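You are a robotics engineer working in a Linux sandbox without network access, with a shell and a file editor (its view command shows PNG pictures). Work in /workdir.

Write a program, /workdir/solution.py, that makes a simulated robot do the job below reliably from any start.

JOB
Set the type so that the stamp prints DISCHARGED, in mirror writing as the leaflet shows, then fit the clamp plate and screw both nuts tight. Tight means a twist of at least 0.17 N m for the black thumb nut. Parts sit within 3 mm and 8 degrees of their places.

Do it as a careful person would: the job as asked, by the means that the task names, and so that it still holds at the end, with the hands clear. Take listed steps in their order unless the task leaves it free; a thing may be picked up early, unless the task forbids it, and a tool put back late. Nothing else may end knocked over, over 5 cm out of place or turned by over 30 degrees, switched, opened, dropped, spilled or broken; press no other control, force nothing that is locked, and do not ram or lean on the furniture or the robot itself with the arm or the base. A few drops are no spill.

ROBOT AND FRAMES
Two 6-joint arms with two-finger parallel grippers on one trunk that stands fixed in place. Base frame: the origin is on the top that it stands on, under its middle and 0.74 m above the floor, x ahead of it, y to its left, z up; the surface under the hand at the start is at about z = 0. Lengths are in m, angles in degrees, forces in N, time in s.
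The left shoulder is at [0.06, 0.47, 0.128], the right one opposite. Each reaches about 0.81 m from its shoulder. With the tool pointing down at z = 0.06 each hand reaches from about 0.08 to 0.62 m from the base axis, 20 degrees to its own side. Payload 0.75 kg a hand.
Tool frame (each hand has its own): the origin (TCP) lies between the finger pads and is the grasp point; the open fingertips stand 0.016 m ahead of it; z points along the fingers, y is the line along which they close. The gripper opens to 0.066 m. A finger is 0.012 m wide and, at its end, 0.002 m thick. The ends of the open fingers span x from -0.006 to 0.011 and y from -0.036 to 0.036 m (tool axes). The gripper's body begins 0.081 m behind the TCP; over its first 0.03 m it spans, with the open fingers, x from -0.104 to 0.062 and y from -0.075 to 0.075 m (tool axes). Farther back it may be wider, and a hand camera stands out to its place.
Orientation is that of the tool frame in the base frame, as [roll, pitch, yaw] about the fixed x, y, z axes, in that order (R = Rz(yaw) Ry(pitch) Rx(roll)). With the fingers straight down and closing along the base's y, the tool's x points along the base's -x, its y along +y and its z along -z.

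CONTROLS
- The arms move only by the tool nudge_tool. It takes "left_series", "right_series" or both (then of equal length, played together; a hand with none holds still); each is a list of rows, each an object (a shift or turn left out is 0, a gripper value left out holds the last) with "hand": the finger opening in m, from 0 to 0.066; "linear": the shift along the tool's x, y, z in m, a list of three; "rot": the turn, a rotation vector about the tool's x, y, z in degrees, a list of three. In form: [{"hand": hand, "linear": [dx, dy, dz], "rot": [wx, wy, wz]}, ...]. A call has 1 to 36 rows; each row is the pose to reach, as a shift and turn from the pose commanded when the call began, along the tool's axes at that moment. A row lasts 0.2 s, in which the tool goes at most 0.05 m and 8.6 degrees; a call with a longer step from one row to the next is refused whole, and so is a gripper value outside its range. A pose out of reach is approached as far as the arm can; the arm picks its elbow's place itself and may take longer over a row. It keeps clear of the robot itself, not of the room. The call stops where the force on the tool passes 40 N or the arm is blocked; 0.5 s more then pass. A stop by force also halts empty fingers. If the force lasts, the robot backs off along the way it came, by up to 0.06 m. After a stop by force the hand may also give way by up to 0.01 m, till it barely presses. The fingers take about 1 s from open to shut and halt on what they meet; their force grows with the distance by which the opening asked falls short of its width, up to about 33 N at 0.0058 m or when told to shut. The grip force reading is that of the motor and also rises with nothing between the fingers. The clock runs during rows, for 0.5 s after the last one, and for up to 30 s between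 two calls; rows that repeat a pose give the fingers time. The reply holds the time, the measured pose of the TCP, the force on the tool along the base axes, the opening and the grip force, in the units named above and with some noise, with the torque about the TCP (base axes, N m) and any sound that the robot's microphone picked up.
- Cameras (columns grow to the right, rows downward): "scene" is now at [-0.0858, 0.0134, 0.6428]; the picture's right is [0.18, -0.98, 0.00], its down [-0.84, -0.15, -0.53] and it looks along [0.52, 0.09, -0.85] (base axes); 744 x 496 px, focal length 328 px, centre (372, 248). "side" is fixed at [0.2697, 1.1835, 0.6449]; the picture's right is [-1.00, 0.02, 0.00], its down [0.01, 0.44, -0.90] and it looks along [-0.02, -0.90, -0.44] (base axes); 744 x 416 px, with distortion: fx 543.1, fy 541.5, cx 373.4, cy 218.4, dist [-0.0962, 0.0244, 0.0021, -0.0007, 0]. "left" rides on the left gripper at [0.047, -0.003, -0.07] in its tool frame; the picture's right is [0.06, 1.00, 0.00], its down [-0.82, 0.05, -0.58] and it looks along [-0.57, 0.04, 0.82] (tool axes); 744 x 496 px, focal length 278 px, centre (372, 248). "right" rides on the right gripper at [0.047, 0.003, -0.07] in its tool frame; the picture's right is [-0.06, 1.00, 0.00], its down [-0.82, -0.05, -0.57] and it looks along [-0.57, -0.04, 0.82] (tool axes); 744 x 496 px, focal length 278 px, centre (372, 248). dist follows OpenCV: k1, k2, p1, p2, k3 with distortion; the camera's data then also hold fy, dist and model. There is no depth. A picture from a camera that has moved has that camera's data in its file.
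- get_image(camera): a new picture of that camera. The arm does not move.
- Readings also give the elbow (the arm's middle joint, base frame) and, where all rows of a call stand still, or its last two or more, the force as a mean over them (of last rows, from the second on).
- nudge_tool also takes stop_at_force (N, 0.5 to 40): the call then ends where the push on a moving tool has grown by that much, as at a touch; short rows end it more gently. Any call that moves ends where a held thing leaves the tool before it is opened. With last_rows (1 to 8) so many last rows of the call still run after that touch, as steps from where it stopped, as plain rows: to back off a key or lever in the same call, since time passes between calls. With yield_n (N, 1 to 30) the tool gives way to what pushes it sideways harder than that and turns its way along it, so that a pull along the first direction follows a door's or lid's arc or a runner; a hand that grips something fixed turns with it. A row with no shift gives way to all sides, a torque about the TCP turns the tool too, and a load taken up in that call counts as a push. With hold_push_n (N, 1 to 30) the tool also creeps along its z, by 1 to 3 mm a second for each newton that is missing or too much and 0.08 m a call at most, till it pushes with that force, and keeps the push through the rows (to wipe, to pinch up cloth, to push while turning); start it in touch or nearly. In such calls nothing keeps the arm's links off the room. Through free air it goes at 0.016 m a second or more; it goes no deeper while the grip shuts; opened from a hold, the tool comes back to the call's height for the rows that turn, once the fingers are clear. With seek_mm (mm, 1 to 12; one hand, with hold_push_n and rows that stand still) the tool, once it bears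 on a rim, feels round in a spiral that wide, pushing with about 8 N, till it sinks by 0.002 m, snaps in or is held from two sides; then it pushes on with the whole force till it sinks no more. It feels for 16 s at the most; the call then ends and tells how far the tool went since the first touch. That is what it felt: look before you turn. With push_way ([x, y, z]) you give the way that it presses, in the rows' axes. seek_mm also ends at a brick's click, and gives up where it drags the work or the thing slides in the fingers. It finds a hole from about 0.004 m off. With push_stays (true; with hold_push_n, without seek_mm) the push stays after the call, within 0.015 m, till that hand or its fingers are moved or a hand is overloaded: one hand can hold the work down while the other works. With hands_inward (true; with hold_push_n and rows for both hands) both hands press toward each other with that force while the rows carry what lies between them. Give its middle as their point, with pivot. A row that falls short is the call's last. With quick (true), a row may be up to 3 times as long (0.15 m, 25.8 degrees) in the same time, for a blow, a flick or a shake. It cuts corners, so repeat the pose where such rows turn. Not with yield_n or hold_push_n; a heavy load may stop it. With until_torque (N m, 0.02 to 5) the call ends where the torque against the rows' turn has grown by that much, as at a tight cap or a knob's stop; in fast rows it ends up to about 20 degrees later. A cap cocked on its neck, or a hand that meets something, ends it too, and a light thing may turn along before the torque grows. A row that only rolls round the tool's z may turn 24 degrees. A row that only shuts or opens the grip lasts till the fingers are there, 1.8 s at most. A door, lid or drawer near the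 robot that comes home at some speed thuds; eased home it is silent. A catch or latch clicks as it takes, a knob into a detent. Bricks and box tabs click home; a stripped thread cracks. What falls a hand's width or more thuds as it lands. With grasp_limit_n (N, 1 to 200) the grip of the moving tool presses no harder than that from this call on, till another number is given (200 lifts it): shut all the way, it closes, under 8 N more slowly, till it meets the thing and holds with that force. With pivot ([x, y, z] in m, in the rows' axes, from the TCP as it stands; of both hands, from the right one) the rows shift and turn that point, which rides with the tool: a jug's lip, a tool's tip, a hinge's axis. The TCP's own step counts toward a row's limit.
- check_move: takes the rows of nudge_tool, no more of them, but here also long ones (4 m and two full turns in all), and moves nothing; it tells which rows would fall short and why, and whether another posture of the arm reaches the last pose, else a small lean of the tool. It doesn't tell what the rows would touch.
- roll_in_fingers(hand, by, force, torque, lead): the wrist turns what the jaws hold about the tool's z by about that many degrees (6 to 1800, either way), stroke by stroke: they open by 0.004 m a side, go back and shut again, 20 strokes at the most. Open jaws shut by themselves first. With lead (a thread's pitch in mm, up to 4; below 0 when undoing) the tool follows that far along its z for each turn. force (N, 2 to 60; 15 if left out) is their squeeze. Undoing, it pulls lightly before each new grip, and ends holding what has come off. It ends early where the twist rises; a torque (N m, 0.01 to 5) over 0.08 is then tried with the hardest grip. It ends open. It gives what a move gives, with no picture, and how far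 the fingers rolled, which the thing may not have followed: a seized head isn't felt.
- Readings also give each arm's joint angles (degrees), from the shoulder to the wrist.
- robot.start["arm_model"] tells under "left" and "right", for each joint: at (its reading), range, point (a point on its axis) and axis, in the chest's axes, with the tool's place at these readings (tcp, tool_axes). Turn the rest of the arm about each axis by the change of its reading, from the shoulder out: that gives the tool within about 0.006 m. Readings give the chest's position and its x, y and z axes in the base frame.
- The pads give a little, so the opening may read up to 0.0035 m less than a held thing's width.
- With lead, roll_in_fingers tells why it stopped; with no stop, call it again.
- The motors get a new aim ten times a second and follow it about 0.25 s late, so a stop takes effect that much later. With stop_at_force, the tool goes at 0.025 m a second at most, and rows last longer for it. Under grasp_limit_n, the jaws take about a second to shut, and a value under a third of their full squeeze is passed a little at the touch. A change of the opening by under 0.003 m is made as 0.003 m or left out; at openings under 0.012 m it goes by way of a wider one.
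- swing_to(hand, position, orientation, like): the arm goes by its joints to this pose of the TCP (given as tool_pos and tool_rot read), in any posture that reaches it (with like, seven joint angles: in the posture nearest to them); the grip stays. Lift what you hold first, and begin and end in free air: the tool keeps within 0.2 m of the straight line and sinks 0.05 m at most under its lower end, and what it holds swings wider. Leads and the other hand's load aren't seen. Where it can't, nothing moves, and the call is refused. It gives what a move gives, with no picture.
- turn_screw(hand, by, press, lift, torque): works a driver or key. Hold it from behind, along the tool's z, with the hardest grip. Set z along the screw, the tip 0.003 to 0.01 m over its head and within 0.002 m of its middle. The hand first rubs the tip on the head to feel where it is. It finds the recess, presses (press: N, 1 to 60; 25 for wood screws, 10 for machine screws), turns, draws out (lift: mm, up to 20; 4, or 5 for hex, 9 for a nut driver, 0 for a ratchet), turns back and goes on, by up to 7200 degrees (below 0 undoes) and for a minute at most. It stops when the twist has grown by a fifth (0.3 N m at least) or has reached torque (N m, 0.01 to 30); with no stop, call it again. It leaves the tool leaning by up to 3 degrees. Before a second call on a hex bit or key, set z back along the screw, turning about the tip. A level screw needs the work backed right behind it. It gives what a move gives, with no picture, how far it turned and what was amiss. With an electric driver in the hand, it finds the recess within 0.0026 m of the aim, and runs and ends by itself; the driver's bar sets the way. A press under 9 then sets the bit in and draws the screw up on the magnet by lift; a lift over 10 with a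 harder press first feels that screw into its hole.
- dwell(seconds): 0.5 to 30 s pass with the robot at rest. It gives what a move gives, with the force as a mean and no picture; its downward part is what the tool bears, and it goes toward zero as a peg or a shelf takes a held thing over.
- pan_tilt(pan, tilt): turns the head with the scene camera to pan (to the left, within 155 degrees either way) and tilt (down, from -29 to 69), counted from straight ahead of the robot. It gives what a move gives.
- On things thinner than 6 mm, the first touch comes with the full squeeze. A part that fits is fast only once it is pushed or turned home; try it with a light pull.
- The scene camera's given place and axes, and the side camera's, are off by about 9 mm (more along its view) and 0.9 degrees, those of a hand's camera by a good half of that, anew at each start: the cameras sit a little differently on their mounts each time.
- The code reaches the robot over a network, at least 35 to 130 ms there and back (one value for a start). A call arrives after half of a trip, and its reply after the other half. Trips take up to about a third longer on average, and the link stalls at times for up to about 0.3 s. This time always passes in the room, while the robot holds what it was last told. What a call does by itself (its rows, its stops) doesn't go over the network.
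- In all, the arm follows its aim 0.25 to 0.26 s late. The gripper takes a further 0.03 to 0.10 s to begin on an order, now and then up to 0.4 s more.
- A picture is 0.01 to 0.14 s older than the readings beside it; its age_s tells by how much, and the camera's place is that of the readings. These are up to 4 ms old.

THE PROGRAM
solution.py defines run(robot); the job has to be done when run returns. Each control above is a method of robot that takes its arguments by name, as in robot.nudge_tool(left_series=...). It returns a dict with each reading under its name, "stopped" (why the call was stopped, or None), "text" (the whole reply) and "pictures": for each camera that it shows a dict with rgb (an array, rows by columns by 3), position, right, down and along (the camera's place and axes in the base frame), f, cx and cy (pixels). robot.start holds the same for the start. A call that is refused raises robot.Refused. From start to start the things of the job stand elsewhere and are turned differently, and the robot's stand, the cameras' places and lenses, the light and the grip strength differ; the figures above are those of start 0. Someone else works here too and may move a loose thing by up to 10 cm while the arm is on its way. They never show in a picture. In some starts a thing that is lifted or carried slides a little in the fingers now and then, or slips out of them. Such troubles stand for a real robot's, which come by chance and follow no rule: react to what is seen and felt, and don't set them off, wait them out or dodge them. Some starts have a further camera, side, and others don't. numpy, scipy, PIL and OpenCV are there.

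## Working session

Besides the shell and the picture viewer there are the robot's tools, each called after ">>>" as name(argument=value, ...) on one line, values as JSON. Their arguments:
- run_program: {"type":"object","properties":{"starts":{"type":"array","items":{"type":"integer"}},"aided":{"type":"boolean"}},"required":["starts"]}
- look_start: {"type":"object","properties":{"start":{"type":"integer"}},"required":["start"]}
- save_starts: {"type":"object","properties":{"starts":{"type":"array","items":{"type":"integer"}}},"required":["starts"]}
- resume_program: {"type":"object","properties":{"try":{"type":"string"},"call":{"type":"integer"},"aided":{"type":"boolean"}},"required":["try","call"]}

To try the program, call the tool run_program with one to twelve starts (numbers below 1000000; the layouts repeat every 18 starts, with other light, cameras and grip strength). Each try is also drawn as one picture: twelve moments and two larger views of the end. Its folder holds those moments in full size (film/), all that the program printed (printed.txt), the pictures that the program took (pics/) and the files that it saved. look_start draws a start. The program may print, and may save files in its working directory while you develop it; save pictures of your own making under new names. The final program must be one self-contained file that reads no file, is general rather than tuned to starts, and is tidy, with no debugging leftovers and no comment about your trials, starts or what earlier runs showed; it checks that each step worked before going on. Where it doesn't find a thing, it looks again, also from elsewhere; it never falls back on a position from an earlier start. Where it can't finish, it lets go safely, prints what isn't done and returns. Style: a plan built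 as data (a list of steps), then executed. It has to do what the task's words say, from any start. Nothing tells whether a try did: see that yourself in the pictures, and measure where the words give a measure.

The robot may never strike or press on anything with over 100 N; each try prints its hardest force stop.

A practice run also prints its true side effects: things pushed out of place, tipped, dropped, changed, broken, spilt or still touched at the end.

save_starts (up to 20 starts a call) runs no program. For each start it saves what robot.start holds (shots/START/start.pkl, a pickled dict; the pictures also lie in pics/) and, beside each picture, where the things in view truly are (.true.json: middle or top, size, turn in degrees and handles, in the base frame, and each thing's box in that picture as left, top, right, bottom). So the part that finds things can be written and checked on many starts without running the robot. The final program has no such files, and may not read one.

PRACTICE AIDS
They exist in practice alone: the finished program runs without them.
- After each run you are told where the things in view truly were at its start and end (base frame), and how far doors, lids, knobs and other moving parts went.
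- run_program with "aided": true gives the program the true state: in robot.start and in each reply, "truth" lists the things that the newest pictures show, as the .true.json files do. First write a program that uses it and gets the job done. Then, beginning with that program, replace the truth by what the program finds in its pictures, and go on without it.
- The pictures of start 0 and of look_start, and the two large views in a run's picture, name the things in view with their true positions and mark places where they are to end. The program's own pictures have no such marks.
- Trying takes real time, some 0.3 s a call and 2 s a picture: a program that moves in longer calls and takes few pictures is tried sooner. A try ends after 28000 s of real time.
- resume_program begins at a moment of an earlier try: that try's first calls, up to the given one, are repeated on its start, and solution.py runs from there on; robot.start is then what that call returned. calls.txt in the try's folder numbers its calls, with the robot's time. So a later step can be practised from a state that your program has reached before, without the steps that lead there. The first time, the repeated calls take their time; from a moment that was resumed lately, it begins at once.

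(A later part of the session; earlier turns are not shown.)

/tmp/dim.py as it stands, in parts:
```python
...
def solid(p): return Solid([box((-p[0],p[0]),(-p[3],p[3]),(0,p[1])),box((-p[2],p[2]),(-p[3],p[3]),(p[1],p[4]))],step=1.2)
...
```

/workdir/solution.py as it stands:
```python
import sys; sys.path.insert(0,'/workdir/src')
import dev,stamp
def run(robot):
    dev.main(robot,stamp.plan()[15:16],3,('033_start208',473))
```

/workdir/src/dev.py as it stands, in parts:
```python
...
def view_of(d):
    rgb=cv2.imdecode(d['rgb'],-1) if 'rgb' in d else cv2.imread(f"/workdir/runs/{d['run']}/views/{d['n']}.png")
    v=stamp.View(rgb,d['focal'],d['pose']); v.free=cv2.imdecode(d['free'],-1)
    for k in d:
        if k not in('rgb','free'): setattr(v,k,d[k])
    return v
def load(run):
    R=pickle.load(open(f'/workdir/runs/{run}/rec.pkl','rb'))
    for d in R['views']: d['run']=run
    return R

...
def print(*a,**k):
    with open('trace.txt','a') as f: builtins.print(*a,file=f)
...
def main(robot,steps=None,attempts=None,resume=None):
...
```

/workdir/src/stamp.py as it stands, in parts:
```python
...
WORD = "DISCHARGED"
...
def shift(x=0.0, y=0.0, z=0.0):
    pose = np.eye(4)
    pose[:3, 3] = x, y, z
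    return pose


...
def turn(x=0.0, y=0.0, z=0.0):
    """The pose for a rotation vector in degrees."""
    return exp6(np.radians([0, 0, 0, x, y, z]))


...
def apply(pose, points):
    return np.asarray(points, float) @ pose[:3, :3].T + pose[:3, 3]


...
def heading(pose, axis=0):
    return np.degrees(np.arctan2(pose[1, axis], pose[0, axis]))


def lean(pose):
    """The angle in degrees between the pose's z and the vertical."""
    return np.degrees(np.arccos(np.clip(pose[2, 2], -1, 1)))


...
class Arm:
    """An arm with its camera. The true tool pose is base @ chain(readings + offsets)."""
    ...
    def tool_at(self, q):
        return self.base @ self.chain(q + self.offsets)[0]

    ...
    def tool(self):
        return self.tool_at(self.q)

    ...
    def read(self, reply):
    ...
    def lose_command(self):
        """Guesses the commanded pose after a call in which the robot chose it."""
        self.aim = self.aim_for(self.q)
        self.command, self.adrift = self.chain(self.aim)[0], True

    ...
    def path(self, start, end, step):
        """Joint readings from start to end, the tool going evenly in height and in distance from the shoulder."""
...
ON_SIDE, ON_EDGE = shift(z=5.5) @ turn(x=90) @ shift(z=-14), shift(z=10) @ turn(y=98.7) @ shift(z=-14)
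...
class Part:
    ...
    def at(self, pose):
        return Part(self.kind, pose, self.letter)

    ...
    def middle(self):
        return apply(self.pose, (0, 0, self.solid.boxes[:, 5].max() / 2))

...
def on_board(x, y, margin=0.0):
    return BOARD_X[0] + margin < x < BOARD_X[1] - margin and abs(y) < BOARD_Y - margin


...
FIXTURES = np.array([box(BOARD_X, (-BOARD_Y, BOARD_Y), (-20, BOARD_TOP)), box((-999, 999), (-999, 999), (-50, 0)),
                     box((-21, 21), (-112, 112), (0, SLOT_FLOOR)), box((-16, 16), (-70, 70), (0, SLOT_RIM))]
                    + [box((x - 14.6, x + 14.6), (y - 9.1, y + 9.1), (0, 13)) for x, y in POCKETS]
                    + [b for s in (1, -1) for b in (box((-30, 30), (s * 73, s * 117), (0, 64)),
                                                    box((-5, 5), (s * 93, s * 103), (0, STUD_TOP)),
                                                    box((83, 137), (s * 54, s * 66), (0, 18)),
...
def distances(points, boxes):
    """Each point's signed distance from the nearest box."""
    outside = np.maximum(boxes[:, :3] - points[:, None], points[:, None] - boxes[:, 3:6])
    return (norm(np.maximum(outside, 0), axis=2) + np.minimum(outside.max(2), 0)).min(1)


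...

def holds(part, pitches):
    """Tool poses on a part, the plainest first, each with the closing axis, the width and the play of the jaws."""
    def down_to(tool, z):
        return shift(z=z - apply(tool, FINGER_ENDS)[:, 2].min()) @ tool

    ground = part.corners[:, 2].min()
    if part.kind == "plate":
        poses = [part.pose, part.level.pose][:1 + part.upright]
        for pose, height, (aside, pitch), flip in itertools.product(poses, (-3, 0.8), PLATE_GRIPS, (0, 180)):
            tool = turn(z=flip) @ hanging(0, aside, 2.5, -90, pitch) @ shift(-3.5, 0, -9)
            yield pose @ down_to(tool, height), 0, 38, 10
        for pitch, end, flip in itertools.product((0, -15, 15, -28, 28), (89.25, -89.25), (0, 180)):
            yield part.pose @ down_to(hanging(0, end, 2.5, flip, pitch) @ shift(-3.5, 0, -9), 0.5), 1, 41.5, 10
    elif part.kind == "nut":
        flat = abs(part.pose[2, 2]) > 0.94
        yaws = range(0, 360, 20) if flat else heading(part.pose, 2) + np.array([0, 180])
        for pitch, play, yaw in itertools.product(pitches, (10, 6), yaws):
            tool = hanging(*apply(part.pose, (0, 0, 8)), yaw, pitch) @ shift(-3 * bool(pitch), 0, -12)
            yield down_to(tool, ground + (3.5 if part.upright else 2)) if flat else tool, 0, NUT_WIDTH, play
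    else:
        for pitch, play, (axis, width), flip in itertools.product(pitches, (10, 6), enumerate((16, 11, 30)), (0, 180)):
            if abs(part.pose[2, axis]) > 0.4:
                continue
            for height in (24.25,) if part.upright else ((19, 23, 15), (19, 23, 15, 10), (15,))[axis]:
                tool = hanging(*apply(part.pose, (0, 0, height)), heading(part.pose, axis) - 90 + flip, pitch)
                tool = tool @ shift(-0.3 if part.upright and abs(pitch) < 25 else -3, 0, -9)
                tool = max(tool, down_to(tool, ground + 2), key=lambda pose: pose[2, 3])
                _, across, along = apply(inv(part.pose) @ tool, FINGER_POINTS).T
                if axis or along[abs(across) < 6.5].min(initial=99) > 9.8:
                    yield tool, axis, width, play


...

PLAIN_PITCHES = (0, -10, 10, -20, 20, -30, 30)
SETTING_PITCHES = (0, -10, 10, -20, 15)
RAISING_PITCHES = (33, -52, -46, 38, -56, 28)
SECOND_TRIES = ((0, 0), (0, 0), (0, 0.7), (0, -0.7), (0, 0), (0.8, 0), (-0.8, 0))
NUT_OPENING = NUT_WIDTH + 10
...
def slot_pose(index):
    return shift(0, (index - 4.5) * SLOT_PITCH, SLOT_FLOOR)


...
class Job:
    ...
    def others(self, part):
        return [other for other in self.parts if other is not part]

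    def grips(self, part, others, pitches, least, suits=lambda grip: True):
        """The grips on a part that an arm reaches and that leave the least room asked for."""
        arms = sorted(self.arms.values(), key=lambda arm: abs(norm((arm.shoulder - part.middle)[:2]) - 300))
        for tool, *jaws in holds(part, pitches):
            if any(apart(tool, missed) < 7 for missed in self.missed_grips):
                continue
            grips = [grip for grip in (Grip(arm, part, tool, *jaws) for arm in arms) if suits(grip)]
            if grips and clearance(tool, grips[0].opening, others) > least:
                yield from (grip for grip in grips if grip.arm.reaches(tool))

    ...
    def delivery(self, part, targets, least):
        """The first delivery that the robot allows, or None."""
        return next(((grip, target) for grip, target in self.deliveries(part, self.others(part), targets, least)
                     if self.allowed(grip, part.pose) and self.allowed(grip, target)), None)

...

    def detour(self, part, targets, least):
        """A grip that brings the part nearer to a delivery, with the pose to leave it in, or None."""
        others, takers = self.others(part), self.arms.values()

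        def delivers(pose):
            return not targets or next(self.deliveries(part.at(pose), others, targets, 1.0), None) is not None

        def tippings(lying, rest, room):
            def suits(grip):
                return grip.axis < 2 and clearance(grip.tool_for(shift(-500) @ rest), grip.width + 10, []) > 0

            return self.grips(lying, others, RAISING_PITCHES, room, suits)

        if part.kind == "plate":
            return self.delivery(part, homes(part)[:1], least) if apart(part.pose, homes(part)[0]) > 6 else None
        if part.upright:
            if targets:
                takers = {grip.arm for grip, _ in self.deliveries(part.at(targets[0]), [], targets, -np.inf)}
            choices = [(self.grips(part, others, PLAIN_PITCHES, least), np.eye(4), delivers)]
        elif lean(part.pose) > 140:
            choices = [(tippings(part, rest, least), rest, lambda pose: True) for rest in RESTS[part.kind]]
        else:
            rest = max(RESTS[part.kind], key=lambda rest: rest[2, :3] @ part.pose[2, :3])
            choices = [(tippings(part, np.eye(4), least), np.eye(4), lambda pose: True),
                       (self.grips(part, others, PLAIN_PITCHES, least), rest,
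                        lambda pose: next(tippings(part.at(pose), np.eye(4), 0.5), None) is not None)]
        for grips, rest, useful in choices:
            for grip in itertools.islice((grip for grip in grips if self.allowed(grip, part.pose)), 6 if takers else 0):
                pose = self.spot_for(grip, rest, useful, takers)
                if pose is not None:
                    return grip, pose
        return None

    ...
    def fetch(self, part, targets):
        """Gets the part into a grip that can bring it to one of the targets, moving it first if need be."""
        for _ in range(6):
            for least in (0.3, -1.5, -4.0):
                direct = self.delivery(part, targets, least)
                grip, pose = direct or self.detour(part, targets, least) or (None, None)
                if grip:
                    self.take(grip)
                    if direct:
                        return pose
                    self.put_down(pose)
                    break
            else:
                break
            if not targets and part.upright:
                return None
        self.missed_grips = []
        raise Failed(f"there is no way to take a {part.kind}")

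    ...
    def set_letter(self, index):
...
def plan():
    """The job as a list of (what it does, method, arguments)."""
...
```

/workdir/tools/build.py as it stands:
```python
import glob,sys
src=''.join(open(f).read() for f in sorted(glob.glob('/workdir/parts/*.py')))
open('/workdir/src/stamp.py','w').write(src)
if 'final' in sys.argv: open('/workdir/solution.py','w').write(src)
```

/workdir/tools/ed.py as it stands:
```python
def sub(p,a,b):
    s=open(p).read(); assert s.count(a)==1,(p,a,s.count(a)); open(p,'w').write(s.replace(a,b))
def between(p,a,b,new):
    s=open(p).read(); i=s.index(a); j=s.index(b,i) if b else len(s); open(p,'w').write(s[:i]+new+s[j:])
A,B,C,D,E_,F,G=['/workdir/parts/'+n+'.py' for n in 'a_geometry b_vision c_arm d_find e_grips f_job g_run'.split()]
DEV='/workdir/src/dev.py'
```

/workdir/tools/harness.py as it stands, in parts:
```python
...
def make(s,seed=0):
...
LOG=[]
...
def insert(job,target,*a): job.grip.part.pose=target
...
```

>>> resume_program(try="033_start208", call=473)

```text
start 208: the program ran to its end; ended at 868 s after 84 calls; force stops 0; side effects: none; picture: runs/036_start208/film.png
truly, at the start (base frame, m): letter d slug middle [0.313, -0.232, 0.025], turned -56.0 degrees; letter i slug middle [0.268, 0.249, 0.025], turned 0.0 degrees; letter s slug middle [0.248, -0.291, 0.025], turned 111.0 degrees; letter c slug middle [0.185, 0.284, 0.025], turned -58.0 degrees; letter h slug middle [0.123, 0.058, 0.025], turned -78.0 degrees; letter a slug middle [0.32, -0.339, 0.006], turned -128.0 degrees; letter r slug middle [0.165, 0.247, 0.025], turned -116.0 degrees; letter g slug middle [0.135, -0.087, 0.025], turned 26.0 degrees; letter e slug middle [0.298, 0.333, 0.025], turned 9.0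 degrees; letter d slug middle [0.336, -0.272, 0.025], turned -4.0 degrees; brass clamp plate middle [0.295, 0.025, 0.021], turned -90.0 degrees; black thumb nut middle [0.238, 0.087, 0.016], turned -167.0 degrees; black thumb nut middle [0.274, -0.138, 0.016], turned -124.0 degrees; stamp leaflet middle [0.447, 0.009, 0.133], turned -90.0 degrees; letter n slug middle [0.23, -0.155, 0.025], turned -90.0 degrees; stamp holder middle [0.185, 0.025, 0.053], turned -90.0 degrees
truly, at the end (base frame, m): letter d slug middle [0.185, 0.085, 0.087], turned -90.0 degrees; letter i slug middle [0.185, -0.023, 0.087], turned -90.0 degrees; letter s slug middle [0.185, -0.009, 0.087], turned 90.0 degrees; letter c slug middle [0.185, 0.005, 0.087], turned -90.0 degrees; letter h slug middle [0.185, 0.018, 0.087], turned -90.0 degrees; letter a slug middle [0.185, 0.031, 0.087], turned -90.0 degrees; letter r slug middle [0.185, 0.045, 0.087], turned -90.0 degrees; letter g slug middle [0.185, 0.059, 0.087], turned -90.0 degrees; letter e slug middle [0.185, 0.072, 0.087], turned -90.0 degrees; letter d slug middle [0.185, -0.036, 0.087], turned -90.0 degrees; brass clamp plate middle [0.185, 0.025, 0.084], turned 90.0 degrees; black thumb nut middle [0.242, 0.087, 0.016], turned -172.0 degrees; black thumb nut middle [0.274, -0.138, 0.016], turned -124.0 degrees; stamp holder middle [0.185, 0.025, 0.053], turned -90.0 degrees; stamp board middle [0.205, 0.025, 0.032], turned -90.0 degrees; letter n slug middle [0.23, -0.155, 0.025], turned -90.0 degrees
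```

```bash
cd /workdir && export OMP_NUM_THREADS=1 && cat > /tmp/t7.py <<'E'
import sys; sys.path.insert(0,'/workdir/tools')
from harness import *
rng=np.random.default_rng(int(sys.argv[1])); T0=time.time()
while time.time()-T0<float(sys.argv[2]):
    s=int(rng.integers(18)); job,H=make(s,1); job.type_read=True; k=int(rng.integers(10))
    slugs=[p for p in job.parts if p.kind=='slug' and p.letter not in('N','T')]
    for i in range(k+1):
        p=next(p for p in slugs if not p.fitted and p.true==WORD[i]); p.pose=slot_pose(i); p.letter=WORD[i]; p.fitted=i<k
    rest=[ON_SIDE,ON_SIDE@turn(z=180),ON_EDGE,np.eye(4)][rng.choice(4,p=[.35,.35,.15,.15])]
    while True:
        x,y=rng.normal(0,45),rng.normal(0,110)
        p.pose=shift(x,y,10)@turn(z=rng.uniform(0,360))@rest
        pts=np.vstack([p.corners,apply(p.pose,p.solid.points)])
        if on_board(x,y,15) and distances(pts,FIXTURES[4:]).min()>0 and np.hypot(x,y)>38 and all(distances(apply(inv(o.pose),pts),o.solid.boxes).min()>0 for o in job.others(p)): break
    if not p.upright: p.letter=None
    LOG.clear(); t0=time.process_time(); ok=1; what=f'{x:.0f} {y:.0f} {heading(p.pose,2):.0f} {lean(p.pose):.0f}'
    try: job.set_letter(k)
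    except Failed as e: ok=0
    print(ok,s,k,what,''.join(LOG),f'{time.process_time()-t0:.0f}s',flush=True)
E
(python /tmp/t7.py 1 400 > /tmp/o1.txt 2>&1 &) ; python /tmp/t7.py 2 400 > /tmp/o2.txt 2>&1; sleep 30; cat /tmp/o1.txt /tmp/o2.txt | cut -c1 | sort | uniq -c; cat /tmp/o1.txt /tmp/o2.txt | grep -v "^1" | awk '{printf "(%s,%s h%s l%s k%s) ",$4,$5,$6,$7,$3}'
```

```text
    249 0
    722 1
(-8,-46 h-32 l90 k2) (40,-38 h-152 l90 k5) (20,52 h-26 l90 k8) (24,-45 h-165 l90 k3) (23,-46 h-173 l90 k1) (8,-50 h0 l0 k3) (-24,-139 h103 l90 k2) (16,44 h0 l0 k4) (-54,-36 h-115 l99 k9) (28,34 h61 l90 k4) (13,46 h-47 l99 k4) (-30,-26 h-31 l90 k8) (47,103 h-136 l90 k5) (21,-36 h89 l90 k4) (-52,49 h-121 l90 k7) (43,62 h-162 l90 k9) (-17,-131 h-27 l99 k6) (34,22 h-141 l90 k9) (-2,-54 h146 l90 k4) (-2,-44 h-14 l90 k2) (-16,-55 h-12 l90 k1) (-32,-29 h-171 l90 k9) (-11,-43 h80 l90 k9) (29,35 h-138 l90 k5) (-56,-32 h-62 l90 k9) (40,22 h110 l90 k1) (-51,-68 h139 l90 k1) (-5,-44 h85 l90 k9) (6,55 h97 l90 k6) (29,29 h-165 l90 k6) (27,34 h178 l90 k9) (18,43 h176 l99 k5) (27,42 h50 l90 k9) (-38,45 h-121 l90 k2) (32,-50 h65 l90 k3) (7,-45 h153 l90 k2) (-55,-28 h71 l90 k6) (-9,-42 h67 l90 k8) (-63,-17 h-59 l90 k2) (-4,-50 h-5 l90 k9) (-24,42 h135 l99 k4) (12,41 h7 l90 k6) (38,24 h64 l90 k3) (-62,-33 h-31 l90 k6) (-32,-46 h100 l90 k1) (-33,44 h138 l90 k9) (26,58 h152 l90 k7) (28,-39 h0 l0 k6) (-31,39 h-75 l90 k6) (-16,-61 h10 l99 k8) (60,-50 h-86 l99 k9) (-4,-51 h0 l0 k9) (25,-58 h0 l0 k3) (34,35 h-172 l90 k8) (-10,-38 h-107 l90 k6) (-4,-44 h121 l90 k9) (-1,-58 h-87 l90 k4) (-34,-34 h0 l0 k7) (-6,-40 h-178 l90 k1) (-3,-47 h8 l90 k9) (3,-47 h0 l0 k6) (29,31 h33 l99 k4) (-3,-57 h142 l99 k7) (33,32 h-130 l90 k6) (8,43 h-166 l90 k3) (11,48 h0 l0 k7) (-37,61 h-123 l90 k9) (3,-55 h-51 l90 k6) (-36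,24 h34 l90 k3) (-10,-49 h-31 l90 k3) (-1,-39 h0 l0 k9) (-3,-40 h35 l90 k4) (-36,-58 h2 l90 k4) (47,48 h115 l90 k5) (-55,64 h42 l90 k3) (-34,-33 h170 l90 k3) (4,-38 h-157 l90 k5) (5,40 h-133 l90 k1) (24,-59 h-163 l90 k1) (17,-55 h76 l90 k1) (-28,-27 h68 l90 k2) (-47,0 h0 l0 k9) (0,-57 h0 l0 k3) (-38,65 h-61 l90 k7) (30,-42 h-173 l90 k2) (-32,-22 h61 l90 k8) (-6,-56 h-14 l99 k7) (-39,59 h-66 l99 k9) (-17,-49 h-98 l90 k8) (-15,-58 h-153 l90 k1) (19,52 h0 l0 k6) (-32,57 h-127 l90 k9) (5,38 h-24 l90 k9) (-4,-44 h164 l99 k2) (-87,-43 h42 l99 k8) (10,54 h161 l90 k9) (-34,-20 h0 l0 k6) (-13,53 h170 l90 k3) (-19,38 h162 l90 k8) (21,-57 h0 l0 k7) (35,19 h-164 l90 k7) (-12,-56 h0 l0 k5) (-27,52 h-115 l99 k9) (-41,9 h-56 l90 k2) (-7,42 h-151 l90 k1) (7,42 h159 l90 k5) (-38,-73 h0 l0 k6) (-19,49 h0 l0 k5) (23,52 h101 l90 k2) (10,-64 h-7 l99 k1) (3,-55 h-137 l90 k2) (1,-41 h97 l90 k1) (-27,-45 h0 l0 k6) (-39,18 h-162 l90 k9) (-40,-53 h163 l90 k3) (-36,16 h11 l90 k3) (35,31 h147 l90 k7) (-4,60 h156 l90 k5) (38,21 h-129 l90 k3) (-36,61 h104 l99 k5) (9,-42 h-155 l90 k1) (33,-31 h-103 l99 k7) (39,-20 h162 l90 k2) (-53,-52 h26 l90 k1) (-31,-32 h93 l99 k3) (60,-58 h138 l90 k4) (20,-45 h0 l0 k4) (6,45 h-145 l90 k3) (-81,-58 h-137 l90 k3) (-50,6 h-119 l90 k6) (-38,63 h-2 l90 k1) (28,-52 h-117 l90 k4) (-31,-23 h130 l90 k8) (-10,42 h-26 l90 k8) (12,-38 h-56 l90 k8) (31,-40 h-100 l90 k8) (8,-40 h74 l90 k6) (-20,49 h-38 l90 k9) (-9,38 h-113 l90 k2) (-13,-41 h169 l99 k7) (-40,-24 h-115 l90 k1) (29,54 h0 l0 k6) (-23,52 h0 l0 k5) (-28,-41 h-115 l90 k2) (48,-33 h127 l99 k3) (-32,-40 h166 l99 k3) (-18,34 h-89 l90 k6) (39,15 h-116 l90 k1) (18,-61 h-165 l90 k9) (-22,59 h88 l90 k4) (-18,35 h78 l90 k7) (-72,-62 h174 l90 k3) (-47,53 h-22 l90 k9) (-34,62 h0 l0 k8) (7,40 h0 l0 k4) (-76,-3 h-79 l99 k2) (-48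,-20 h-50 l90 k0) (14,-46 h-125 l90 k8) (-16,57 h-163 l99 k9) (-1,38 h-111 l90 k8) (-36,-54 h139 l99 k8) (-13,-46 h0 l0 k8) (-42,-34 h-33 l90 k9) (-41,57 h35 l90 k4) (29,44 h-48 l90 k4) (-50,-27 h42 l90 k6) (-25,57 h-19 l90 k2) (-51,5 h105 l90 k5) (23,-62 h-171 l90 k8) (-29,-33 h0 l0 k6) (16,38 h-39 l90 k7) (-15,-36 h0 l0 k9) (8,57 h-153 l90 k1) (-39,22 h-146 l90 k1) (-12,-50 h-39 l90 k4) (-7,39 h-41 l90 k6) (32,-43 h-36 l90 k1) (-1,49 h0 l0 k1) (-39,-25 h43 l90 k5) (24,36 h49 l90 k3) (31,44 h-127 l99 k7) (32,21 h118 l99 k5) (-60,21 h-150 l99 k1) (-17,-48 h154 l90 k6) (-46,48 h40 l90 k8) (-33,-35 h-58 l90 k3) (53,15 h135 l90 k7) (17,-52 h-65 l90 k2) (52,33 h-130 l90 k8) (-64,-41 h36 l90 k6) (-27,41 h-76 l90 k6) (-40,-14 h-65 l90 k3) (-37,27 h-22 l90 k2) (-31,-42 h-142 l90 k6) (-11,48 h-109 l90 k9) (10,42 h25 l90 k9) (2,-52 h160 l90 k2) (16,37 h-114 l99 k9) (-27,-53 h44 l90 k3) (-33,-28 h-142 l90 k8) (27,-31 h0 l0 k6) (26,-54 h-42 l90 k8) (-19,-56 h0 l0 k7) (27,-43 h18 l99 k1) (4,61 h19 l90 k5) (-4,-53 h58 l90 k2) (-27,44 h73 l99 k6) (-17,-40 h172 l90 k4) (-55,57 h41 l90 k6) (-21,-43 h0 l0 k5) (-4,-134 h49 l90 k1) (-10,-58 h6 l99 k4) (-44,-60 h0 l0 k6) (-63,5 h57 l90 k5) (12,58 h0 l0 k8) (28,33 h0 l0 k3) (-14,49 h-107 l90 k4) (-28,-43 h19 l90 k8) (39,24 h-125 l90 k4) (13,-51 h-79 l90 k7) (-55,-27 h112 l90 k4) (-49,60 h52 l90 k7) (-17,43 h52 l90 k6) (-48,93 h24 l90 k8) (0,-49 h87 l90 k8) (-12,-36 h44 l90 k2) (-65,-28 h41 l90 k4) (-35,-24 h100 l90 k7) (33,29 h106 l90 k3) (-36,-23 h24 l90 k1) (7,-57 h0 l0 k9) (-25,51 h27 l90 k6) (-30,28 h-96 l90 k2) (-45,6 h-124 l90 k1) (31,44 h64 l90 k8) (-24,-64 h0 l0 k7) (-30,37 h135 l90 k3) (26,-56 h-144 l90 k7) (-31,-54 h20 l90 k4) (-42,-68 h57 l90 k8) (-20,50 h-156 l90 k5) (-3,40 h55 l90 k8) (37,31 h-164 l90 k6) (-4,-43 h32 l90 k3) (49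,55 h135 l90 k2) (-14,52 h158 l90 k9) (-29,-66 h0 l0 k5) (-1,51 h-155 l90 k6) (29,48 h97 l90 k4) 
```

```bash
cd /workdir && export OMP_NUM_THREADS=1 && cat > /tmp/t8.py <<'E'
import glob,pickle,re,numpy as np,sys
sys.path.insert(0,'/workdir/src'); import stamp
tot=0
for f in sorted(glob.glob('/workdir/runs/0[123]*/rec.pkl')):
    run=f.split('/')[-2]
    try: R=pickle.load(open(f,'rb')); T=open(f.replace('rec.pkl','trace.txt')).read()
    except Exception as e: continue
    tot+=T.count('take ->')
    L=R['log']
    for i,(n,name,kw,r) in enumerate(L):
        st=r.get('stopped') or ''
        if 'left the tool' in st:
            side='left' if '(left' in st else 'right'
            j=i-1
            while j>0 and not (L[j][3].get(side+'_gripper_width',0)>L[j+1][3].get(side+'_gripper_width',1)+0.003 and j+1<i): j-=1
            t0=L[j+1][3].get('t',0); p0=np.array(L[j+1][3].get(side+'_tool_pos',[0,0,0])); p=np.array(r[side+'_tool_pos'])
            print(run,n,st[11:18],f"dt{r['t']-t0:.1f} way{((p-p0)*1e3).round()} z{p[2]*1e3:.0f}")
print(tot)
E
python /tmp/t8.py; for f in runs/031_*/trace.txt; do python - "$f" <<'E'
import sys,re
T=open(sys.argv[1]).read().split('\n')
for i,l in enumerate(T):
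    if 'DROP slug' in l:
        j=next((k for k in range(i,len(T)) if T[k].strip().startswith('[') and ' take <' in T[k]),None)
        print(l[13:42],'->',re.search(r'<slug[^>]*>',T[j])[0][6:46] if j and '<slug' in T[j] else None)
E
done
```

```text
021_start13 124 row 36  dt9.6 way[-60. -39. 109.] z126
021_start8 204 row 36  dt9.5 way[ 45. -32. 122.] z150
027_start13 209 row 5 ( dt1.6 way[ 1. -1. 35.] z77
027_start13 367 row 5 ( dt1.8 way[ 1.  1. 34.] z77
027_start13 525 row 1 ( dt2.4 way[-1. -1. 38.] z65
029_start34 444 row 6 ( dt50.2 way[-106.  141.  141.] z170
029_start34 492 row 13  dt12.7 way[  -9. -152.  123.] z152
031_start133 515 row 7 ( dt3.7 way[ 14.  59. 105.] z147
033_start202 321 row 3 ( dt3.0 way[  0.  -1. 100.] z144
033_start202 388 row 4 ( dt3.0 way[  3.   3. 107.] z150
033_start202 534 row 17  dt5.7 way[ 16. -63. 108.] z150
033_start204 595 row 2 ( dt1.1 way[-2.  2. 24.] z137
659
D at [  93. -223.  129.] w0 -> D [  93.  -224.6   24. ] hd147 ln0 s1.05
D at [  77. -169.  130.] w0 -> D [ -38.4 -266.2   23.9] hd177 ln0 s1.02
E at [ 73. 138. 133.] w0 -> E [ 77.  134.8  23.9] hd8 ln0 s1.00>
None at [ -10. -272.   79.] w -> None [  -9.9 -279.6   15.4] hd-1 ln90 s0
None at [ -20. -211.  107.] w -> None [  37.7 -205.1   15.5] hd-72 ln90 s
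S at [ -1. -34.  96.] w15 -> S [ -85.4 -132.4   23.9] hd30 ln1 s1.02>
C at [ 75.  68. 128.] w0 -> C [71.3 65.  23.8] hd21 ln0 s0.85>
C at [ -2. -18. 112.] w0 -> None [ 6.9 11.2 86.3] hd80 ln90 s0.54>
A at [  97. -178.  131.] w0 -> A [  94.7 -177.3   24. ] hd139 ln0 s0.97
R at [-61. 320. 132.] w0 -> R [-58.7 322.5  24. ] hd34 ln0 s0.94>
None at [  97. -358.   89.] w -> G [ -46.3 -112.7   24. ] hd-100 ln0 s0.9
None at [  95. -291.  100.] w -> None [ 162.2 -439.7    5.4] hd-7 ln90 s0
C at [ 57.  62. 130.] w0 -> None [48.9 84.  15.5] hd172 ln90 s0.71>
G at [ -53. -123.  130.] w0 -> None [ -19.8 -132.2   20.1] hd154 ln99 s
```

```bash
cd /workdir && export OMP_NUM_THREADS=1 && cp -r parts /tmp/parts_v36 && python tools/harness.py 1 > /tmp/h_before.txt; python - <<'E'
import sys; sys.path.insert(0,'tools')
from ed import *
sub(E_,'''def holds(part, pitches):
    """Tool poses on a part, the plainest first, each with the closing axis, the width and the play of the jaws."""''',
'''def holds(part, pitches, skew):
    """Tool poses on a part, the plainest first, each with the closing axis, the width and the play of the jaws.

    Jaws that come at a slug askew need more play, and turn it square as they close.
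    """''')
sub(E_,'''        for pitch, play, (axis, width), flip in itertools.product(pitches, (10, 6), enumerate((16, 11, 30)), (0, 180)):
''','''        for pitch, play, (axis, width), flip in itertools.product(pitches, (10, 6), enumerate((16, 11, 30)), (0, 180)):
''')
sub(E_,'''heading(part.pose, axis) - 90 + flip, pitch)''','''heading(part.pose, axis) - 90 + flip + skew, pitch)''')
sub(E_,'''                    yield tool, axis, width, play
''','''                    yield tool, axis, width, play + 0.4 * abs(skew)
''')
sub(F,'''    def grips(self, part, others, pitches, least, suits=lambda grip: True):''','''    def grips(self, part, others, pitches, least, suits=lambda grip: True, skew=0):''')
sub(F,"in holds(part, pitches):","in holds(part, pitches, skew):")
sub(F,"def detour(self, part, targets, least):","def detour(self, part, targets, least, skew):")
sub(F,'''        if part.kind == "plate":
            return self.delivery(part, homes''','''        plain = self.grips(part, others, PLAIN_PITCHES, least, skew=skew)
        if part.kind == "plate":
            return self.delivery(part, homes''')
sub(F,"[(self.grips(part, others, PLAIN_PITCHES, least), np.eye(4), delivers)]","[(plain, np.eye(4), delivers)]")
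sub(F,'''                       (self.grips(part, others, PLAIN_PITCHES, least), rest,
                        lambda pose: next(tippings(part.at(pose), np.eye(4), 0.5), None) is not None)]''',
'''                       (plain, rest, lambda pose: next(tippings(part.at(pose), np.eye(4), 0.5), None) is not None)]''')
sub(F,"            for least in (0.3, -1.5, -4.0):","            for least, skew in CONCESSIONS:")
sub(F,"self.detour(part, targets, least) or","self.detour(part, targets, least, skew) or")
sub(F,"SECOND_TRIES = ","""# What a grip has to make do with, in order: the least room round it, and how many degrees askew it is.
CONCESSIONS = ((0.3, 0), (-1.5, 0), (0.3, 20), (0.3, -20), (-1.5, 38), (-1.5, -38), (-4, 0), (-4, 28), (-4, -28))
SECOND_TRIES = """)
sub(F,"PLAIN_PITCHES = (0, -10, 10, -20, 20, -30, 30)","PLAIN_PITCHES = (0, -10, 10, -20, 20, -30, 30, -42, 42)")
E
python tools/build.py; python tools/harness.py 1 > /tmp/h_after.txt; diff <(sed 's/([0-9]*s)//g; s/picks.*//' /tmp/h_before.txt) <(sed 's/([0-9]*s)//g; s/picks.*//' /tmp/h_after.txt)
sed -i 's/np.hypot(x,y)>38/(abs(x)>30 or abs(y)>120) and abs(x)<90 and abs(y)<150/' /tmp/t7.py
(python /tmp/t7.py 1 300 > /tmp/o1.txt 2>&1 &) ; python /tmp/t7.py 2 300 > /tmp/o2.txt 2>&1; sleep 20; cat /tmp/o1.txt /tmp/o2.txt | cut -c1 | sort | uniq -c; cat /tmp/o1.txt /tmp/o2.txt | grep -v "^1" | head -40 | awk '{printf "(%s,%s h%s l%s s%s k%s) ",$4,$5,$6,$7,$2,$3}'
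```

```text
3c3
<  2 [185.  25.] D:r0/23 I:l0/10 S:r0/27 C:l0/27 H:r0/-2>r0/25 A:r0/27 R:l0/27 G:r10/2>l0/2 E:l0/27 D:r10/24 P:l0/4 n:r0/2R n:l0/2L  | 15 
---
>  2 [185.  25.] D:r0/23 I:l0/10 S:r0/27 C:l0/27 H:r0/5n>r10/1n A:r0/27 R:l0/27 G:r10/2>l0/2 E:l0/27 D:r10/24 P:l0/4 n:r0/2R n:l0/2L  | 15 
12c12
< 11 [185. -25.] D:r0/25 I:l10/26 S:r0/27 C:l0/27 H:l0/7 A:r0/27 R:l0/27 G:r15/1 E:l28/-4^l0/27 D:r33/1^r0/27 P:r0/4 n:r0/2R n:l0/2L  | 15 
---
> 11 [185. -25.] D:r0/25 I:l10/26 S:r0/27 C:l0/27 H:l0/7 A:r0/27 R:l0/27 G:r15/1 E:l10/1n>l46/1^l0/27 D:r33/1^r0/27 P:r0/4 n:r0/2R n:l0/2L  | 16 
     24 0
    400 1
(-30,-3 h0 l0 s10 k6) (-53,-48 h-107 l90 s16 k9) (31,-52 h77 l90 s12 k6) (-35,-20 h104 l99 s7 k1) (48,-17 h127 l90 s14 k3) (-32,-6 h-115 l90 s9 k8) (-34,-14 h137 l90 s7 k6) (32,51 h70 l90 s2 k8) (-33,-35 h150 l90 s7 k9) (-39,-42 h120 l90 s9 k1) (-34,-6 h41 l90 s10 k1) (-31,-32 h3 l90 s7 k6) (34,-9 h-169 l90 s13 k8) (-38,63 h-2 l90 s15 k1) (-31,-23 h130 l90 s7 k8) (-32,41 h162 l90 s11 k2) (-32,-40 h0 l0 s7 k6) (-45,18 h-36 l90 s11 k8) (36,10 h-166 l90 s3 k6) (-60,21 h-150 l99 s7 k1) (-46,48 h40 l90 s11 k4) (38,-22 h94 l90 s6 k2) (-48,-26 h-85 l99 s2 k1) (34,35 h172 l99 s12 k3) 
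```

```bash
cd /workdir && cat >> src/dev.py <<'E'

def inject_over_holder(robot,chance,most,seed=0):
    rng=np.random.default_rng([seed,int(abs(sum(robot.start['left_joint angles']))*1000)])
    S=dict(grip=None,go=False,count=0)
    inner=stamp.Arm.play
    def play(a,aims,opening=None,**k):
        g=a.robot.job.grip
        if g is None or g.arm is not a or opening is not None or k or g.part.kind!='slug': return inner(a,aims,opening,**k)
        if g is not S['grip']: S.update(grip=g,go=rng.random()<chance and S['count']<most)
        P=np.array([a.tool_at(q)[:3,3] for q in aims]); zone=np.flatnonzero((abs(P[:,0])<35)&(abs(P[:,1])<80)&(P[:,2]>128))
        if not S['go'] or not len(zone): return inner(a,aims)
        n=int(rng.choice(zone))+1; S['go']=False; S['count']+=1
        inner(a,aims[:n]); inner(a,[a.aim]*4,g.width+12); inner(a,[a.aim]*4,0)
        print(f'!! DROP {g.part.kind} {g.part.letter} at {g.part.at(a.tool@g.held).middle.round()} w{a.opening:.0f}')
        a.lose_command()
        return 'forced'
    stamp.Arm.play=play
E
cat > solution.py <<'E'
import sys; sys.path.insert(0,'/workdir/src')
import dev,stamp
def run(robot):
    dev.inject_over_holder(robot,0.45,5)
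    dev.main(robot,stamp.plan()[:15],6)
E
```

```text
(no output)
```

>>> run_program(starts=[218,227,245,223,225,219])

```text
start 218: the program ran to its end; ended at 605 s after 306 calls; force stops 0; side effects: none; picture: runs/037_start218/film.png
truly, at the start (base frame, m): letter d slug middle [0.163, -0.24, 0.025], turned -175.0 degrees; letter i slug middle [0.278, 0.3, 0.025], turned 131.0 degrees; letter s slug middle [0.159, -0.297, 0.025], turned -159.0 degrees; letter c slug middle [0.28, 0.26, 0.025], turned -100.0 degrees; letter h slug middle [0.119, -0.023, 0.025], turned -126.0 degrees; letter a slug middle [0.257, -0.266, 0.025], turned 46.0 degrees; letter r slug middle [0.312, 0.342, 0.025], turned 176.0 degrees; letter g slug middle [0.132, -0.085, 0.025], turned 73.0 degrees; letter e slug middle [0.087, 0.297, 0.025], turned 57.0 degrees; letter d slug middle [0.088, -0.273, 0.025], turned -175.0 degrees; brass clamp plate middle [0.295, 0.025, 0.021], turned -90.0 degrees; black thumb nut middle [0.116, 0.089, 0.016], turned -71.0 degrees; black thumb nut middle [0.261, -0.194, 0.016], turned -158.0 degrees; stamp leaflet middle [0.445, 0.025, 0.133], turned -90.0 degrees; letter n slug middle [0.23, -0.155, 0.025], turned -90.0 degrees; stamp holder middle [0.185, 0.025, 0.053], turned -90.0 degrees
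truly, at the end (base frame, m): letter d slug middle [0.163, -0.24, 0.025], turned -175.0 degrees; letter i slug middle [0.184, -0.022, 0.087], turned 90.0 degrees; letter s slug middle [0.264, -0.026, 0.02], turned -175.0 degrees; letter c slug middle [0.28, 0.26, 0.025], turned -100.0 degrees; letter h slug middle [0.119, -0.023, 0.025], turned -126.0 degrees; letter a slug middle [0.257, -0.266, 0.025], turned 46.0 degrees; letter r slug middle [0.312, 0.342, 0.025], turned 176.0 degrees; letter g slug middle [0.132, -0.085, 0.025], turned 73.0 degrees; letter e slug middle [0.087, 0.297, 0.025], turned 57.0 degrees; letter d slug middle [0.184, -0.036, 0.087], turned -90.0 degrees; brass clamp plate middle [0.295, 0.025, 0.021], turned -90.0 degrees; black thumb nut middle [0.116, 0.089, 0.016], turned -71.0 degrees; black thumb nut middle [0.261, -0.194, 0.016], turned -158.0 degrees; letter t slug middle [0.13, 0.205, 0.025], turned -90.0 degrees; letter n slug middle [0.23, -0.155, 0.025], turned -90.0 degrees
set letter 3, S: the right arm did not get through: forced
set letter 3, S: the right arm did not get through: forced
set letter 3, S: no slug with S is to be seen
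set letter 3, S: no slug with S is to be seen
set letter 3, S: no slug with S is to be seen
set letter 3, S: no slug with S is to be seen
Not done: set letter 3, S; set letter 4, C; set letter 5, H; set letter 6, A; set letter 7, R; set letter 8, G; set letter 9, E; set letter 10, D; check the type

start 227: the program ran to its end; ended at 836 s after 444 calls; force stops 0; side effects: st type2 is still touched; picture: runs/037_start227/film.png
truly, at the start (base frame, m): letter d slug middle [0.281, -0.38, 0.006], turned -107.0 degrees; letter i slug middle [0.278, 0.262, 0.025], turned -151.0 degrees; letter s slug middle [0.162, -0.269, 0.025], turned 59.0 degrees; letter c slug middle [0.183, 0.221, 0.025], turned -153.0 degrees; letter h slug middle [0.168, 0.153, 0.025], turned -112.0 degrees; letter a slug middle [0.285, -0.297, 0.025], turned 107.0 degrees; letter r slug middle [0.123, 0.295, 0.025], turned -54.0 degrees; letter g slug middle [0.139, -0.138, 0.025], turned 169.0 degrees; letter e slug middle [0.174, 0.322, 0.006], turned 142.0 degrees; letter d slug middle [0.189, -0.341, 0.025], turned -167.0 degrees; brass clamp plate middle [0.295, -0.025, 0.021], turned -90.0 degrees; black thumb nut middle [0.26, 0.186, 0.016], turned 115.0 degrees; black thumb nut middle [0.11, -0.094, 0.016], turned 174.0 degrees; letter n slug middle [0.23, -0.205, 0.025], turned -90.0 degrees; stamp leaflet middle [0.445, -0.025, 0.133], turned -90.0 degrees; stamp holder middle [0.185, -0.025, 0.053], turned -90.0 degrees
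truly, at the end (base frame, m): letter d slug middle [0.175, -0.234, 0.025], turned 180.0 degrees; letter i slug middle [0.185, -0.072, 0.087], turned 90.0 degrees; letter s slug middle [0.055, -0.006, 0.016], turned -11.0 degrees; letter c slug middle [0.183, 0.221, 0.025], turned -153.0 degrees; letter h slug middle [0.168, 0.153, 0.025], turned -112.0 degrees; letter a slug middle [0.285, -0.297, 0.025], turned 107.0 degrees; letter r slug middle [0.123, 0.295, 0.025], turned -54.0 degrees; letter g slug middle [0.139, -0.138, 0.025], turned 169.0 degrees; letter e slug middle [0.28, 0.274, 0.025], turned 90.0 degrees; letter d slug middle [0.185, -0.085, 0.087], turned -90.0 degrees; brass clamp plate middle [0.295, -0.025, 0.021], turned -90.0 degrees; black thumb nut middle [0.26, 0.186, 0.016], turned 115.0 degrees; black thumb nut middle [0.11, -0.094, 0.016], turned 174.0 degrees; letter n slug middle [0.23, -0.205, 0.025], turned -90.0 degrees; letter t slug middle [0.13, 0.155, 0.025], turned -90.0 degrees
set letter 3, S: the right arm did not get through: forced
set letter 3, S: the left arm did not get through: forced
set letter 3, S: no slug with S is to be seen
set letter 3, S: no slug with S is to be seen
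set letter 3, S: no slug with S is to be seen
set letter 3, S: a slug is not where it was
Not done: set letter 3, S; set letter 4, C; set letter 5, H; set letter 6, A; set letter 7, R; set letter 8, G; set letter 9, E; set letter 10, D; check the type

start 245: the program ran to its end; ended at 164 s after 79 calls; force stops 0; side effects: none; picture: runs/037_start245/film.png
truly, at the start (base frame, m): letter d slug middle [0.281, -0.38, 0.006], turned -107.0 degrees; letter i slug middle [0.278, 0.262, 0.025], turned -151.0 degrees; letter s slug middle [0.162, -0.269, 0.025], turned 59.0 degrees; letter c slug middle [0.183, 0.221, 0.025], turned -153.0 degrees; letter h slug middle [0.168, 0.153, 0.025], turned -112.0 degrees; letter a slug middle [0.285, -0.297, 0.025], turned 107.0 degrees; letter r slug middle [0.123, 0.295, 0.025], turned -54.0 degrees; letter g slug middle [0.139, -0.138, 0.025], turned 169.0 degrees; letter e slug middle [0.174, 0.322, 0.006], turned 142.0 degrees; letter d slug middle [0.189, -0.341, 0.025], turned -167.0 degrees; brass clamp plate middle [0.295, -0.025, 0.021], turned -90.0 degrees; black thumb nut middle [0.26, 0.186, 0.016], turned 115.0 degrees; black thumb nut middle [0.11, -0.094, 0.016], turned 174.0 degrees; stamp holder middle [0.185, -0.025, 0.053], turned -90.0 degrees; stamp leaflet middle [0.445, -0.025, 0.133], turned -90.0 degrees; letter n slug middle [0.23, -0.205, 0.025], turned -90.0 degrees
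truly, at the end (base frame, m): letter d slug middle [0.281, -0.38, 0.006], turned -107.0 degrees; letter i slug middle [0.278, 0.262, 0.025], turned -151.0 degrees; letter s slug middle [0.162, -0.269, 0.025], turned 59.0 degrees; letter c slug middle [0.183, 0.221, 0.025], turned -153.0 degrees; letter h slug middle [0.168, 0.153, 0.025], turned -112.0 degrees; letter a slug middle [0.285, -0.297, 0.025], turned 107.0 degrees; letter r slug middle [0.123, 0.295, 0.025], turned -54.0 degrees; letter g slug middle [0.139, -0.138, 0.025], turned 169.0 degrees; letter e slug middle [0.174, 0.322, 0.006], turned 142.0 degrees; letter d slug middle [0.189, -0.341, 0.025], turned -167.0 degrees; brass clamp plate middle [0.295, -0.025, 0.021], turned -90.0 degrees; black thumb nut middle [0.26, 0.186, 0.016], turned 115.0 degrees; black thumb nut middle [0.11, -0.094, 0.016], turned 174.0 degrees; letter n slug middle [0.23, -0.205, 0.025], turned -90.0 degrees; letter t slug middle [0.13, 0.155, 0.025], turned -90.0 degrees
calibrate the left arm: the left camera does not show its fingers
calibrate the left arm: the left camera does not show its fingers
calibrate the left arm: the left camera does not show its fingers
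calibrate the left arm: the left camera does not show its fingers
calibrate the left arm: the left camera does not show its fingers
calibrate the left arm: the left camera does not show its fingers
Not done: calibrate the left arm; calibrate the right arm; find the parts; set letter 1, D; set letter 2, I; set letter 3, S; set letter 4, C; set letter 5, H; set letter 6, A; set letter 7, R; set letter 8, G; set letter 9, E; set letter 10, D; check the type

start 223: the program ran to its end; ended at 1466 s after 920 calls; force stops 0; side effects: none; picture: runs/037_start223/film.png
truly, at the start (base frame, m): letter d slug middle [0.152, -0.334, 0.006], turned 127.0 degrees; letter i slug middle [0.306, 0.326, 0.025], turned 24.0 degrees; letter s slug middle [0.288, -0.261, 0.025], turned -102.0 degrees; letter c slug middle [0.18, 0.286, 0.025], turned -158.0 degrees; letter h slug middle [0.124, 0.026, 0.025], turned 77.0 degrees; letter a slug middle [0.094, -0.286, 0.025], turned -128.0 degrees; letter r slug middle [0.265, 0.294, 0.025], turned -56.0 degrees; letter g slug middle [0.115, -0.06, 0.025], turned -100.0 degrees; letter e slug middle [0.227, 0.345, 0.025], turned -167.0 degrees; letter d slug middle [0.093, -0.24, 0.025], turned -109.0 degrees; brass clamp plate middle [0.295, 0.025, 0.021], turned -90.0 degrees; black thumb nut middle [0.176, 0.214, 0.016], turned -161.0 degrees; black thumb nut middle [0.139, -0.121, 0.016], turned 179.0 degrees; letter n slug middle [0.23, -0.155, 0.025], turned -90.0 degrees; stamp holder middle [0.185, 0.025, 0.053], turned -90.0 degrees; stamp leaflet middle [0.445, 0.025, 0.133], turned -90.0 degrees
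truly, at the end (base frame, m): letter d slug middle [0.185, 0.086, 0.087], turned -90.0 degrees; letter i slug middle [0.185, -0.022, 0.087], turned -90.0 degrees; letter s slug middle [0.185, -0.009, 0.087], turned 90.0 degrees; letter c slug middle [0.185, 0.005, 0.087], turned -90.0 degrees; letter h slug middle [0.185, 0.019, 0.087], turned 90.0 degrees; letter a slug middle [0.185, 0.032, 0.087], turned -90.0 degrees; letter r slug middle [0.185, 0.046, 0.087], turned -90.0 degrees; letter g slug middle [0.185, 0.059, 0.087], turned -90.0 degrees; letter e slug middle [0.185, 0.073, 0.087], turned -90.0 degrees; letter d slug middle [0.185, -0.035, 0.087], turned -90.0 degrees; brass clamp plate middle [0.295, 0.025, 0.021], turned -90.0 degrees; black thumb nut middle [0.176, 0.214, 0.016], turned -161.0 degrees; black thumb nut middle [0.139, -0.121, 0.016], turned 179.0 degrees; stamp holder middle [0.185, 0.025, 0.053], turned -90.0 degrees; stamp board middle [0.205, 0.025, 0.032], turned -90.0 degrees; letter t slug middle [0.13, 0.205, 0.025], turned -90.0 degrees
set letter 4, C: the left arm did not get through: forced
set letter 4, C: the left arm did not get through: forced
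set letter 5, H: the left arm did not get through: forced
set letter 5, H: the left arm did not get through: forced
set letter 9, E: the left arm did not get through: forced

start 225: the program ran to its end; ended at 888 s after 469 calls; force stops 0; side effects: none; picture: runs/037_start225/film.png
truly, at the start (base frame, m): letter d slug middle [0.274, -0.197, 0.025], turned -101.0 degrees; letter i slug middle [0.107, 0.289, 0.025], turned 129.0 degrees; letter s slug middle [0.188, -0.242, 0.025], turned -45.0 degrees; letter c slug middle [0.308, 0.354, 0.025], turned 2.0 degrees; letter h slug middle [0.255, 0.111, 0.025], turned -170.0 degrees; letter a slug middle [0.166, -0.199, 0.025], turned 60.0 degrees; letter r slug middle [0.284, 0.306, 0.025], turned 19.0 degrees; letter g slug middle [0.141, -0.06, 0.025], turned -172.0 degrees; letter e slug middle [0.19, 0.273, 0.025], turned 47.0 degrees; letter d slug middle [0.274, -0.237, 0.025], turned 0.0 degrees; brass clamp plate middle [0.295, 0.025, 0.021], turned -90.0 degrees; black thumb nut middle [0.232, 0.242, 0.016], turned 161.0 degrees; black thumb nut middle [0.312, -0.119, 0.016], turned -24.0 degrees; stamp holder middle [0.185, 0.025, 0.053], turned -90.0 degrees; stamp leaflet middle [0.445, 0.025, 0.133], turned -90.0 degrees; letter n slug middle [0.23, -0.155, 0.025], turned -90.0 degrees
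truly, at the end (base frame, m): letter d slug middle [0.299, -0.023, 0.026], turned -180.0 degrees; letter i slug middle [0.107, 0.289, 0.025], turned 129.0 degrees; letter s slug middle [0.188, -0.242, 0.025], turned -45.0 degrees; letter c slug middle [0.308, 0.354, 0.025], turned 2.0 degrees; letter h slug middle [0.255, 0.111, 0.025], turned -170.0 degrees; letter a slug middle [0.166, -0.199, 0.025], turned 60.0 degrees; letter r slug middle [0.284, 0.306, 0.025], turned 19.0 degrees; letter g slug middle [0.141, -0.06, 0.025], turned -172.0 degrees; letter e slug middle [0.19, 0.273, 0.025], turned 47.0 degrees; letter d slug middle [0.18, -0.036, 0.087], turned -90.0 degrees; brass clamp plate middle [0.295, 0.025, 0.021], turned -90.0 degrees; black thumb nut middle [0.232, 0.242, 0.016], turned 161.0 degrees; black thumb nut middle [0.312, -0.119, 0.016], turned -24.0 degrees; letter t slug middle [0.13, 0.205, 0.025], turned -90.0 degrees; letter n slug middle [0.23, -0.155, 0.025], turned -90.0 degrees
set letter 1, D: the right arm did not get through: forced
set letter 1, D: a slug does not go into its place
set letter 1, D: a slug is not where it was
set letter 1, D: the right arm did not get through: forced
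set letter 1, D: the right arm did not get through: forced
set letter 1, D: the right arm did not get through: forced
Not done: set letter 1, D; set letter 2, I; set letter 3, S; set letter 4, C; set letter 5, H; set letter 6, A; set letter 7, R; set letter 8, G; set letter 9, E; set letter 10, D; check the type

start 219: the program ran to its end; ended at 1275 s after 741 calls; force stops 0; side effects: none; picture: runs/037_start219/film.png
truly, at the start (base frame, m): letter d slug middle [0.333, -0.331, 0.025], turned 39.0 degrees; letter i slug middle [0.332, 0.241, 0.025], turned -12.0 degrees; letter s slug middle [0.381, -0.321, 0.025], turned 125.0 degrees; letter c slug middle [0.344, 0.299, 0.025], turned 40.0 degrees; letter h slug middle [0.313, 0.119, 0.025], turned 76.0 degrees; letter a slug middle [0.364, -0.255, 0.025], turned -145.0 degrees; letter r slug middle [0.246, 0.265, 0.025], turned -70.0 degrees; letter g slug middle [0.29, -0.053, 0.025], turned -17.0 degrees; letter e slug middle [0.21, 0.294, 0.025], turned 50.0 degrees; letter d slug middle [0.317, -0.269, 0.025], turned -91.0 degrees; brass clamp plate middle [0.345, -0.025, 0.021], turned -90.0 degrees; black thumb nut middle [0.169, 0.036, 0.016], turned 69.0 degrees; black thumb nut middle [0.321, -0.171, 0.016], turned 142.0 degrees; letter n slug middle [0.28, -0.205, 0.025], turned -90.0 degrees; stamp holder middle [0.235, -0.025, 0.053], turned -90.0 degrees; stamp leaflet middle [0.495, -0.025, 0.133], turned -90.0 degrees
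truly, at the end (base frame, m): letter d slug middle [0.235, 0.036, 0.087], turned -90.0 degrees; letter i slug middle [0.235, -0.072, 0.087], turned -90.0 degrees; letter s slug middle [0.235, -0.059, 0.087], turned 90.0 degrees; letter c slug middle [0.235, -0.045, 0.087], turned -90.0 degrees; letter h slug middle [0.235, -0.032, 0.087], turned -90.0 degrees; letter a slug middle [0.235, -0.018, 0.087], turned -90.0 degrees; letter r slug middle [0.235, -0.005, 0.087], turned -90.0 degrees; letter g slug middle [0.235, 0.009, 0.087], turned -90.0 degrees; letter e slug middle [0.235, 0.022, 0.087], turned -90.0 degrees; letter d slug middle [0.235, -0.086, 0.087], turned -90.0 degrees; brass clamp plate middle [0.345, -0.025, 0.021], turned -90.0 degrees; black thumb nut middle [0.169, 0.036, 0.016], turned 69.0 degrees; black thumb nut middle [0.321, -0.171, 0.016], turned 142.0 degrees; stamp holder middle [0.235, -0.025, 0.053], turned -90.0 degrees; stamp board middle [0.255, -0.025, 0.032], turned -90.0 degrees; letter t slug middle [0.18, 0.155, 0.025], turned -90.0 degrees
set letter 1, D: the right arm did not get through: forced
set letter 3, S: the right arm did not get through: forced
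set letter 3, S: the right arm did not get through: forced
set letter 3, S: the right arm did not get through: forced
```

```bash
cd /workdir; python - <<'E'
import sys; sys.path[:0]=['/workdir/src','/workdir/tools']
import dev,stamp,cv2,numpy as np
from builtins import print
R=dev.load('037_start245'); V=[dev.view_of(d) for d in R['views'][:5]]
print([(v.n,v.side,round(v.opening,1)) for v in V])
b=np.max([v.rgb for v in V],0)
o=np.minimum(b.mean(2,keepdims=True),130).repeat(3,2).astype(np.uint8)
im=np.vstack([np.hstack([V[0].rgb,V[2].rgb]),np.hstack([b,o*1])])
cv2.imwrite('v/f245.png',im[...,::-1])
E
```

```text
[(8, 'left', 65.9), (10, 'left', 65.9), (12, 'left', 65.9), (14, 'left', 65.9), (16, 'left', 65.9)]
```

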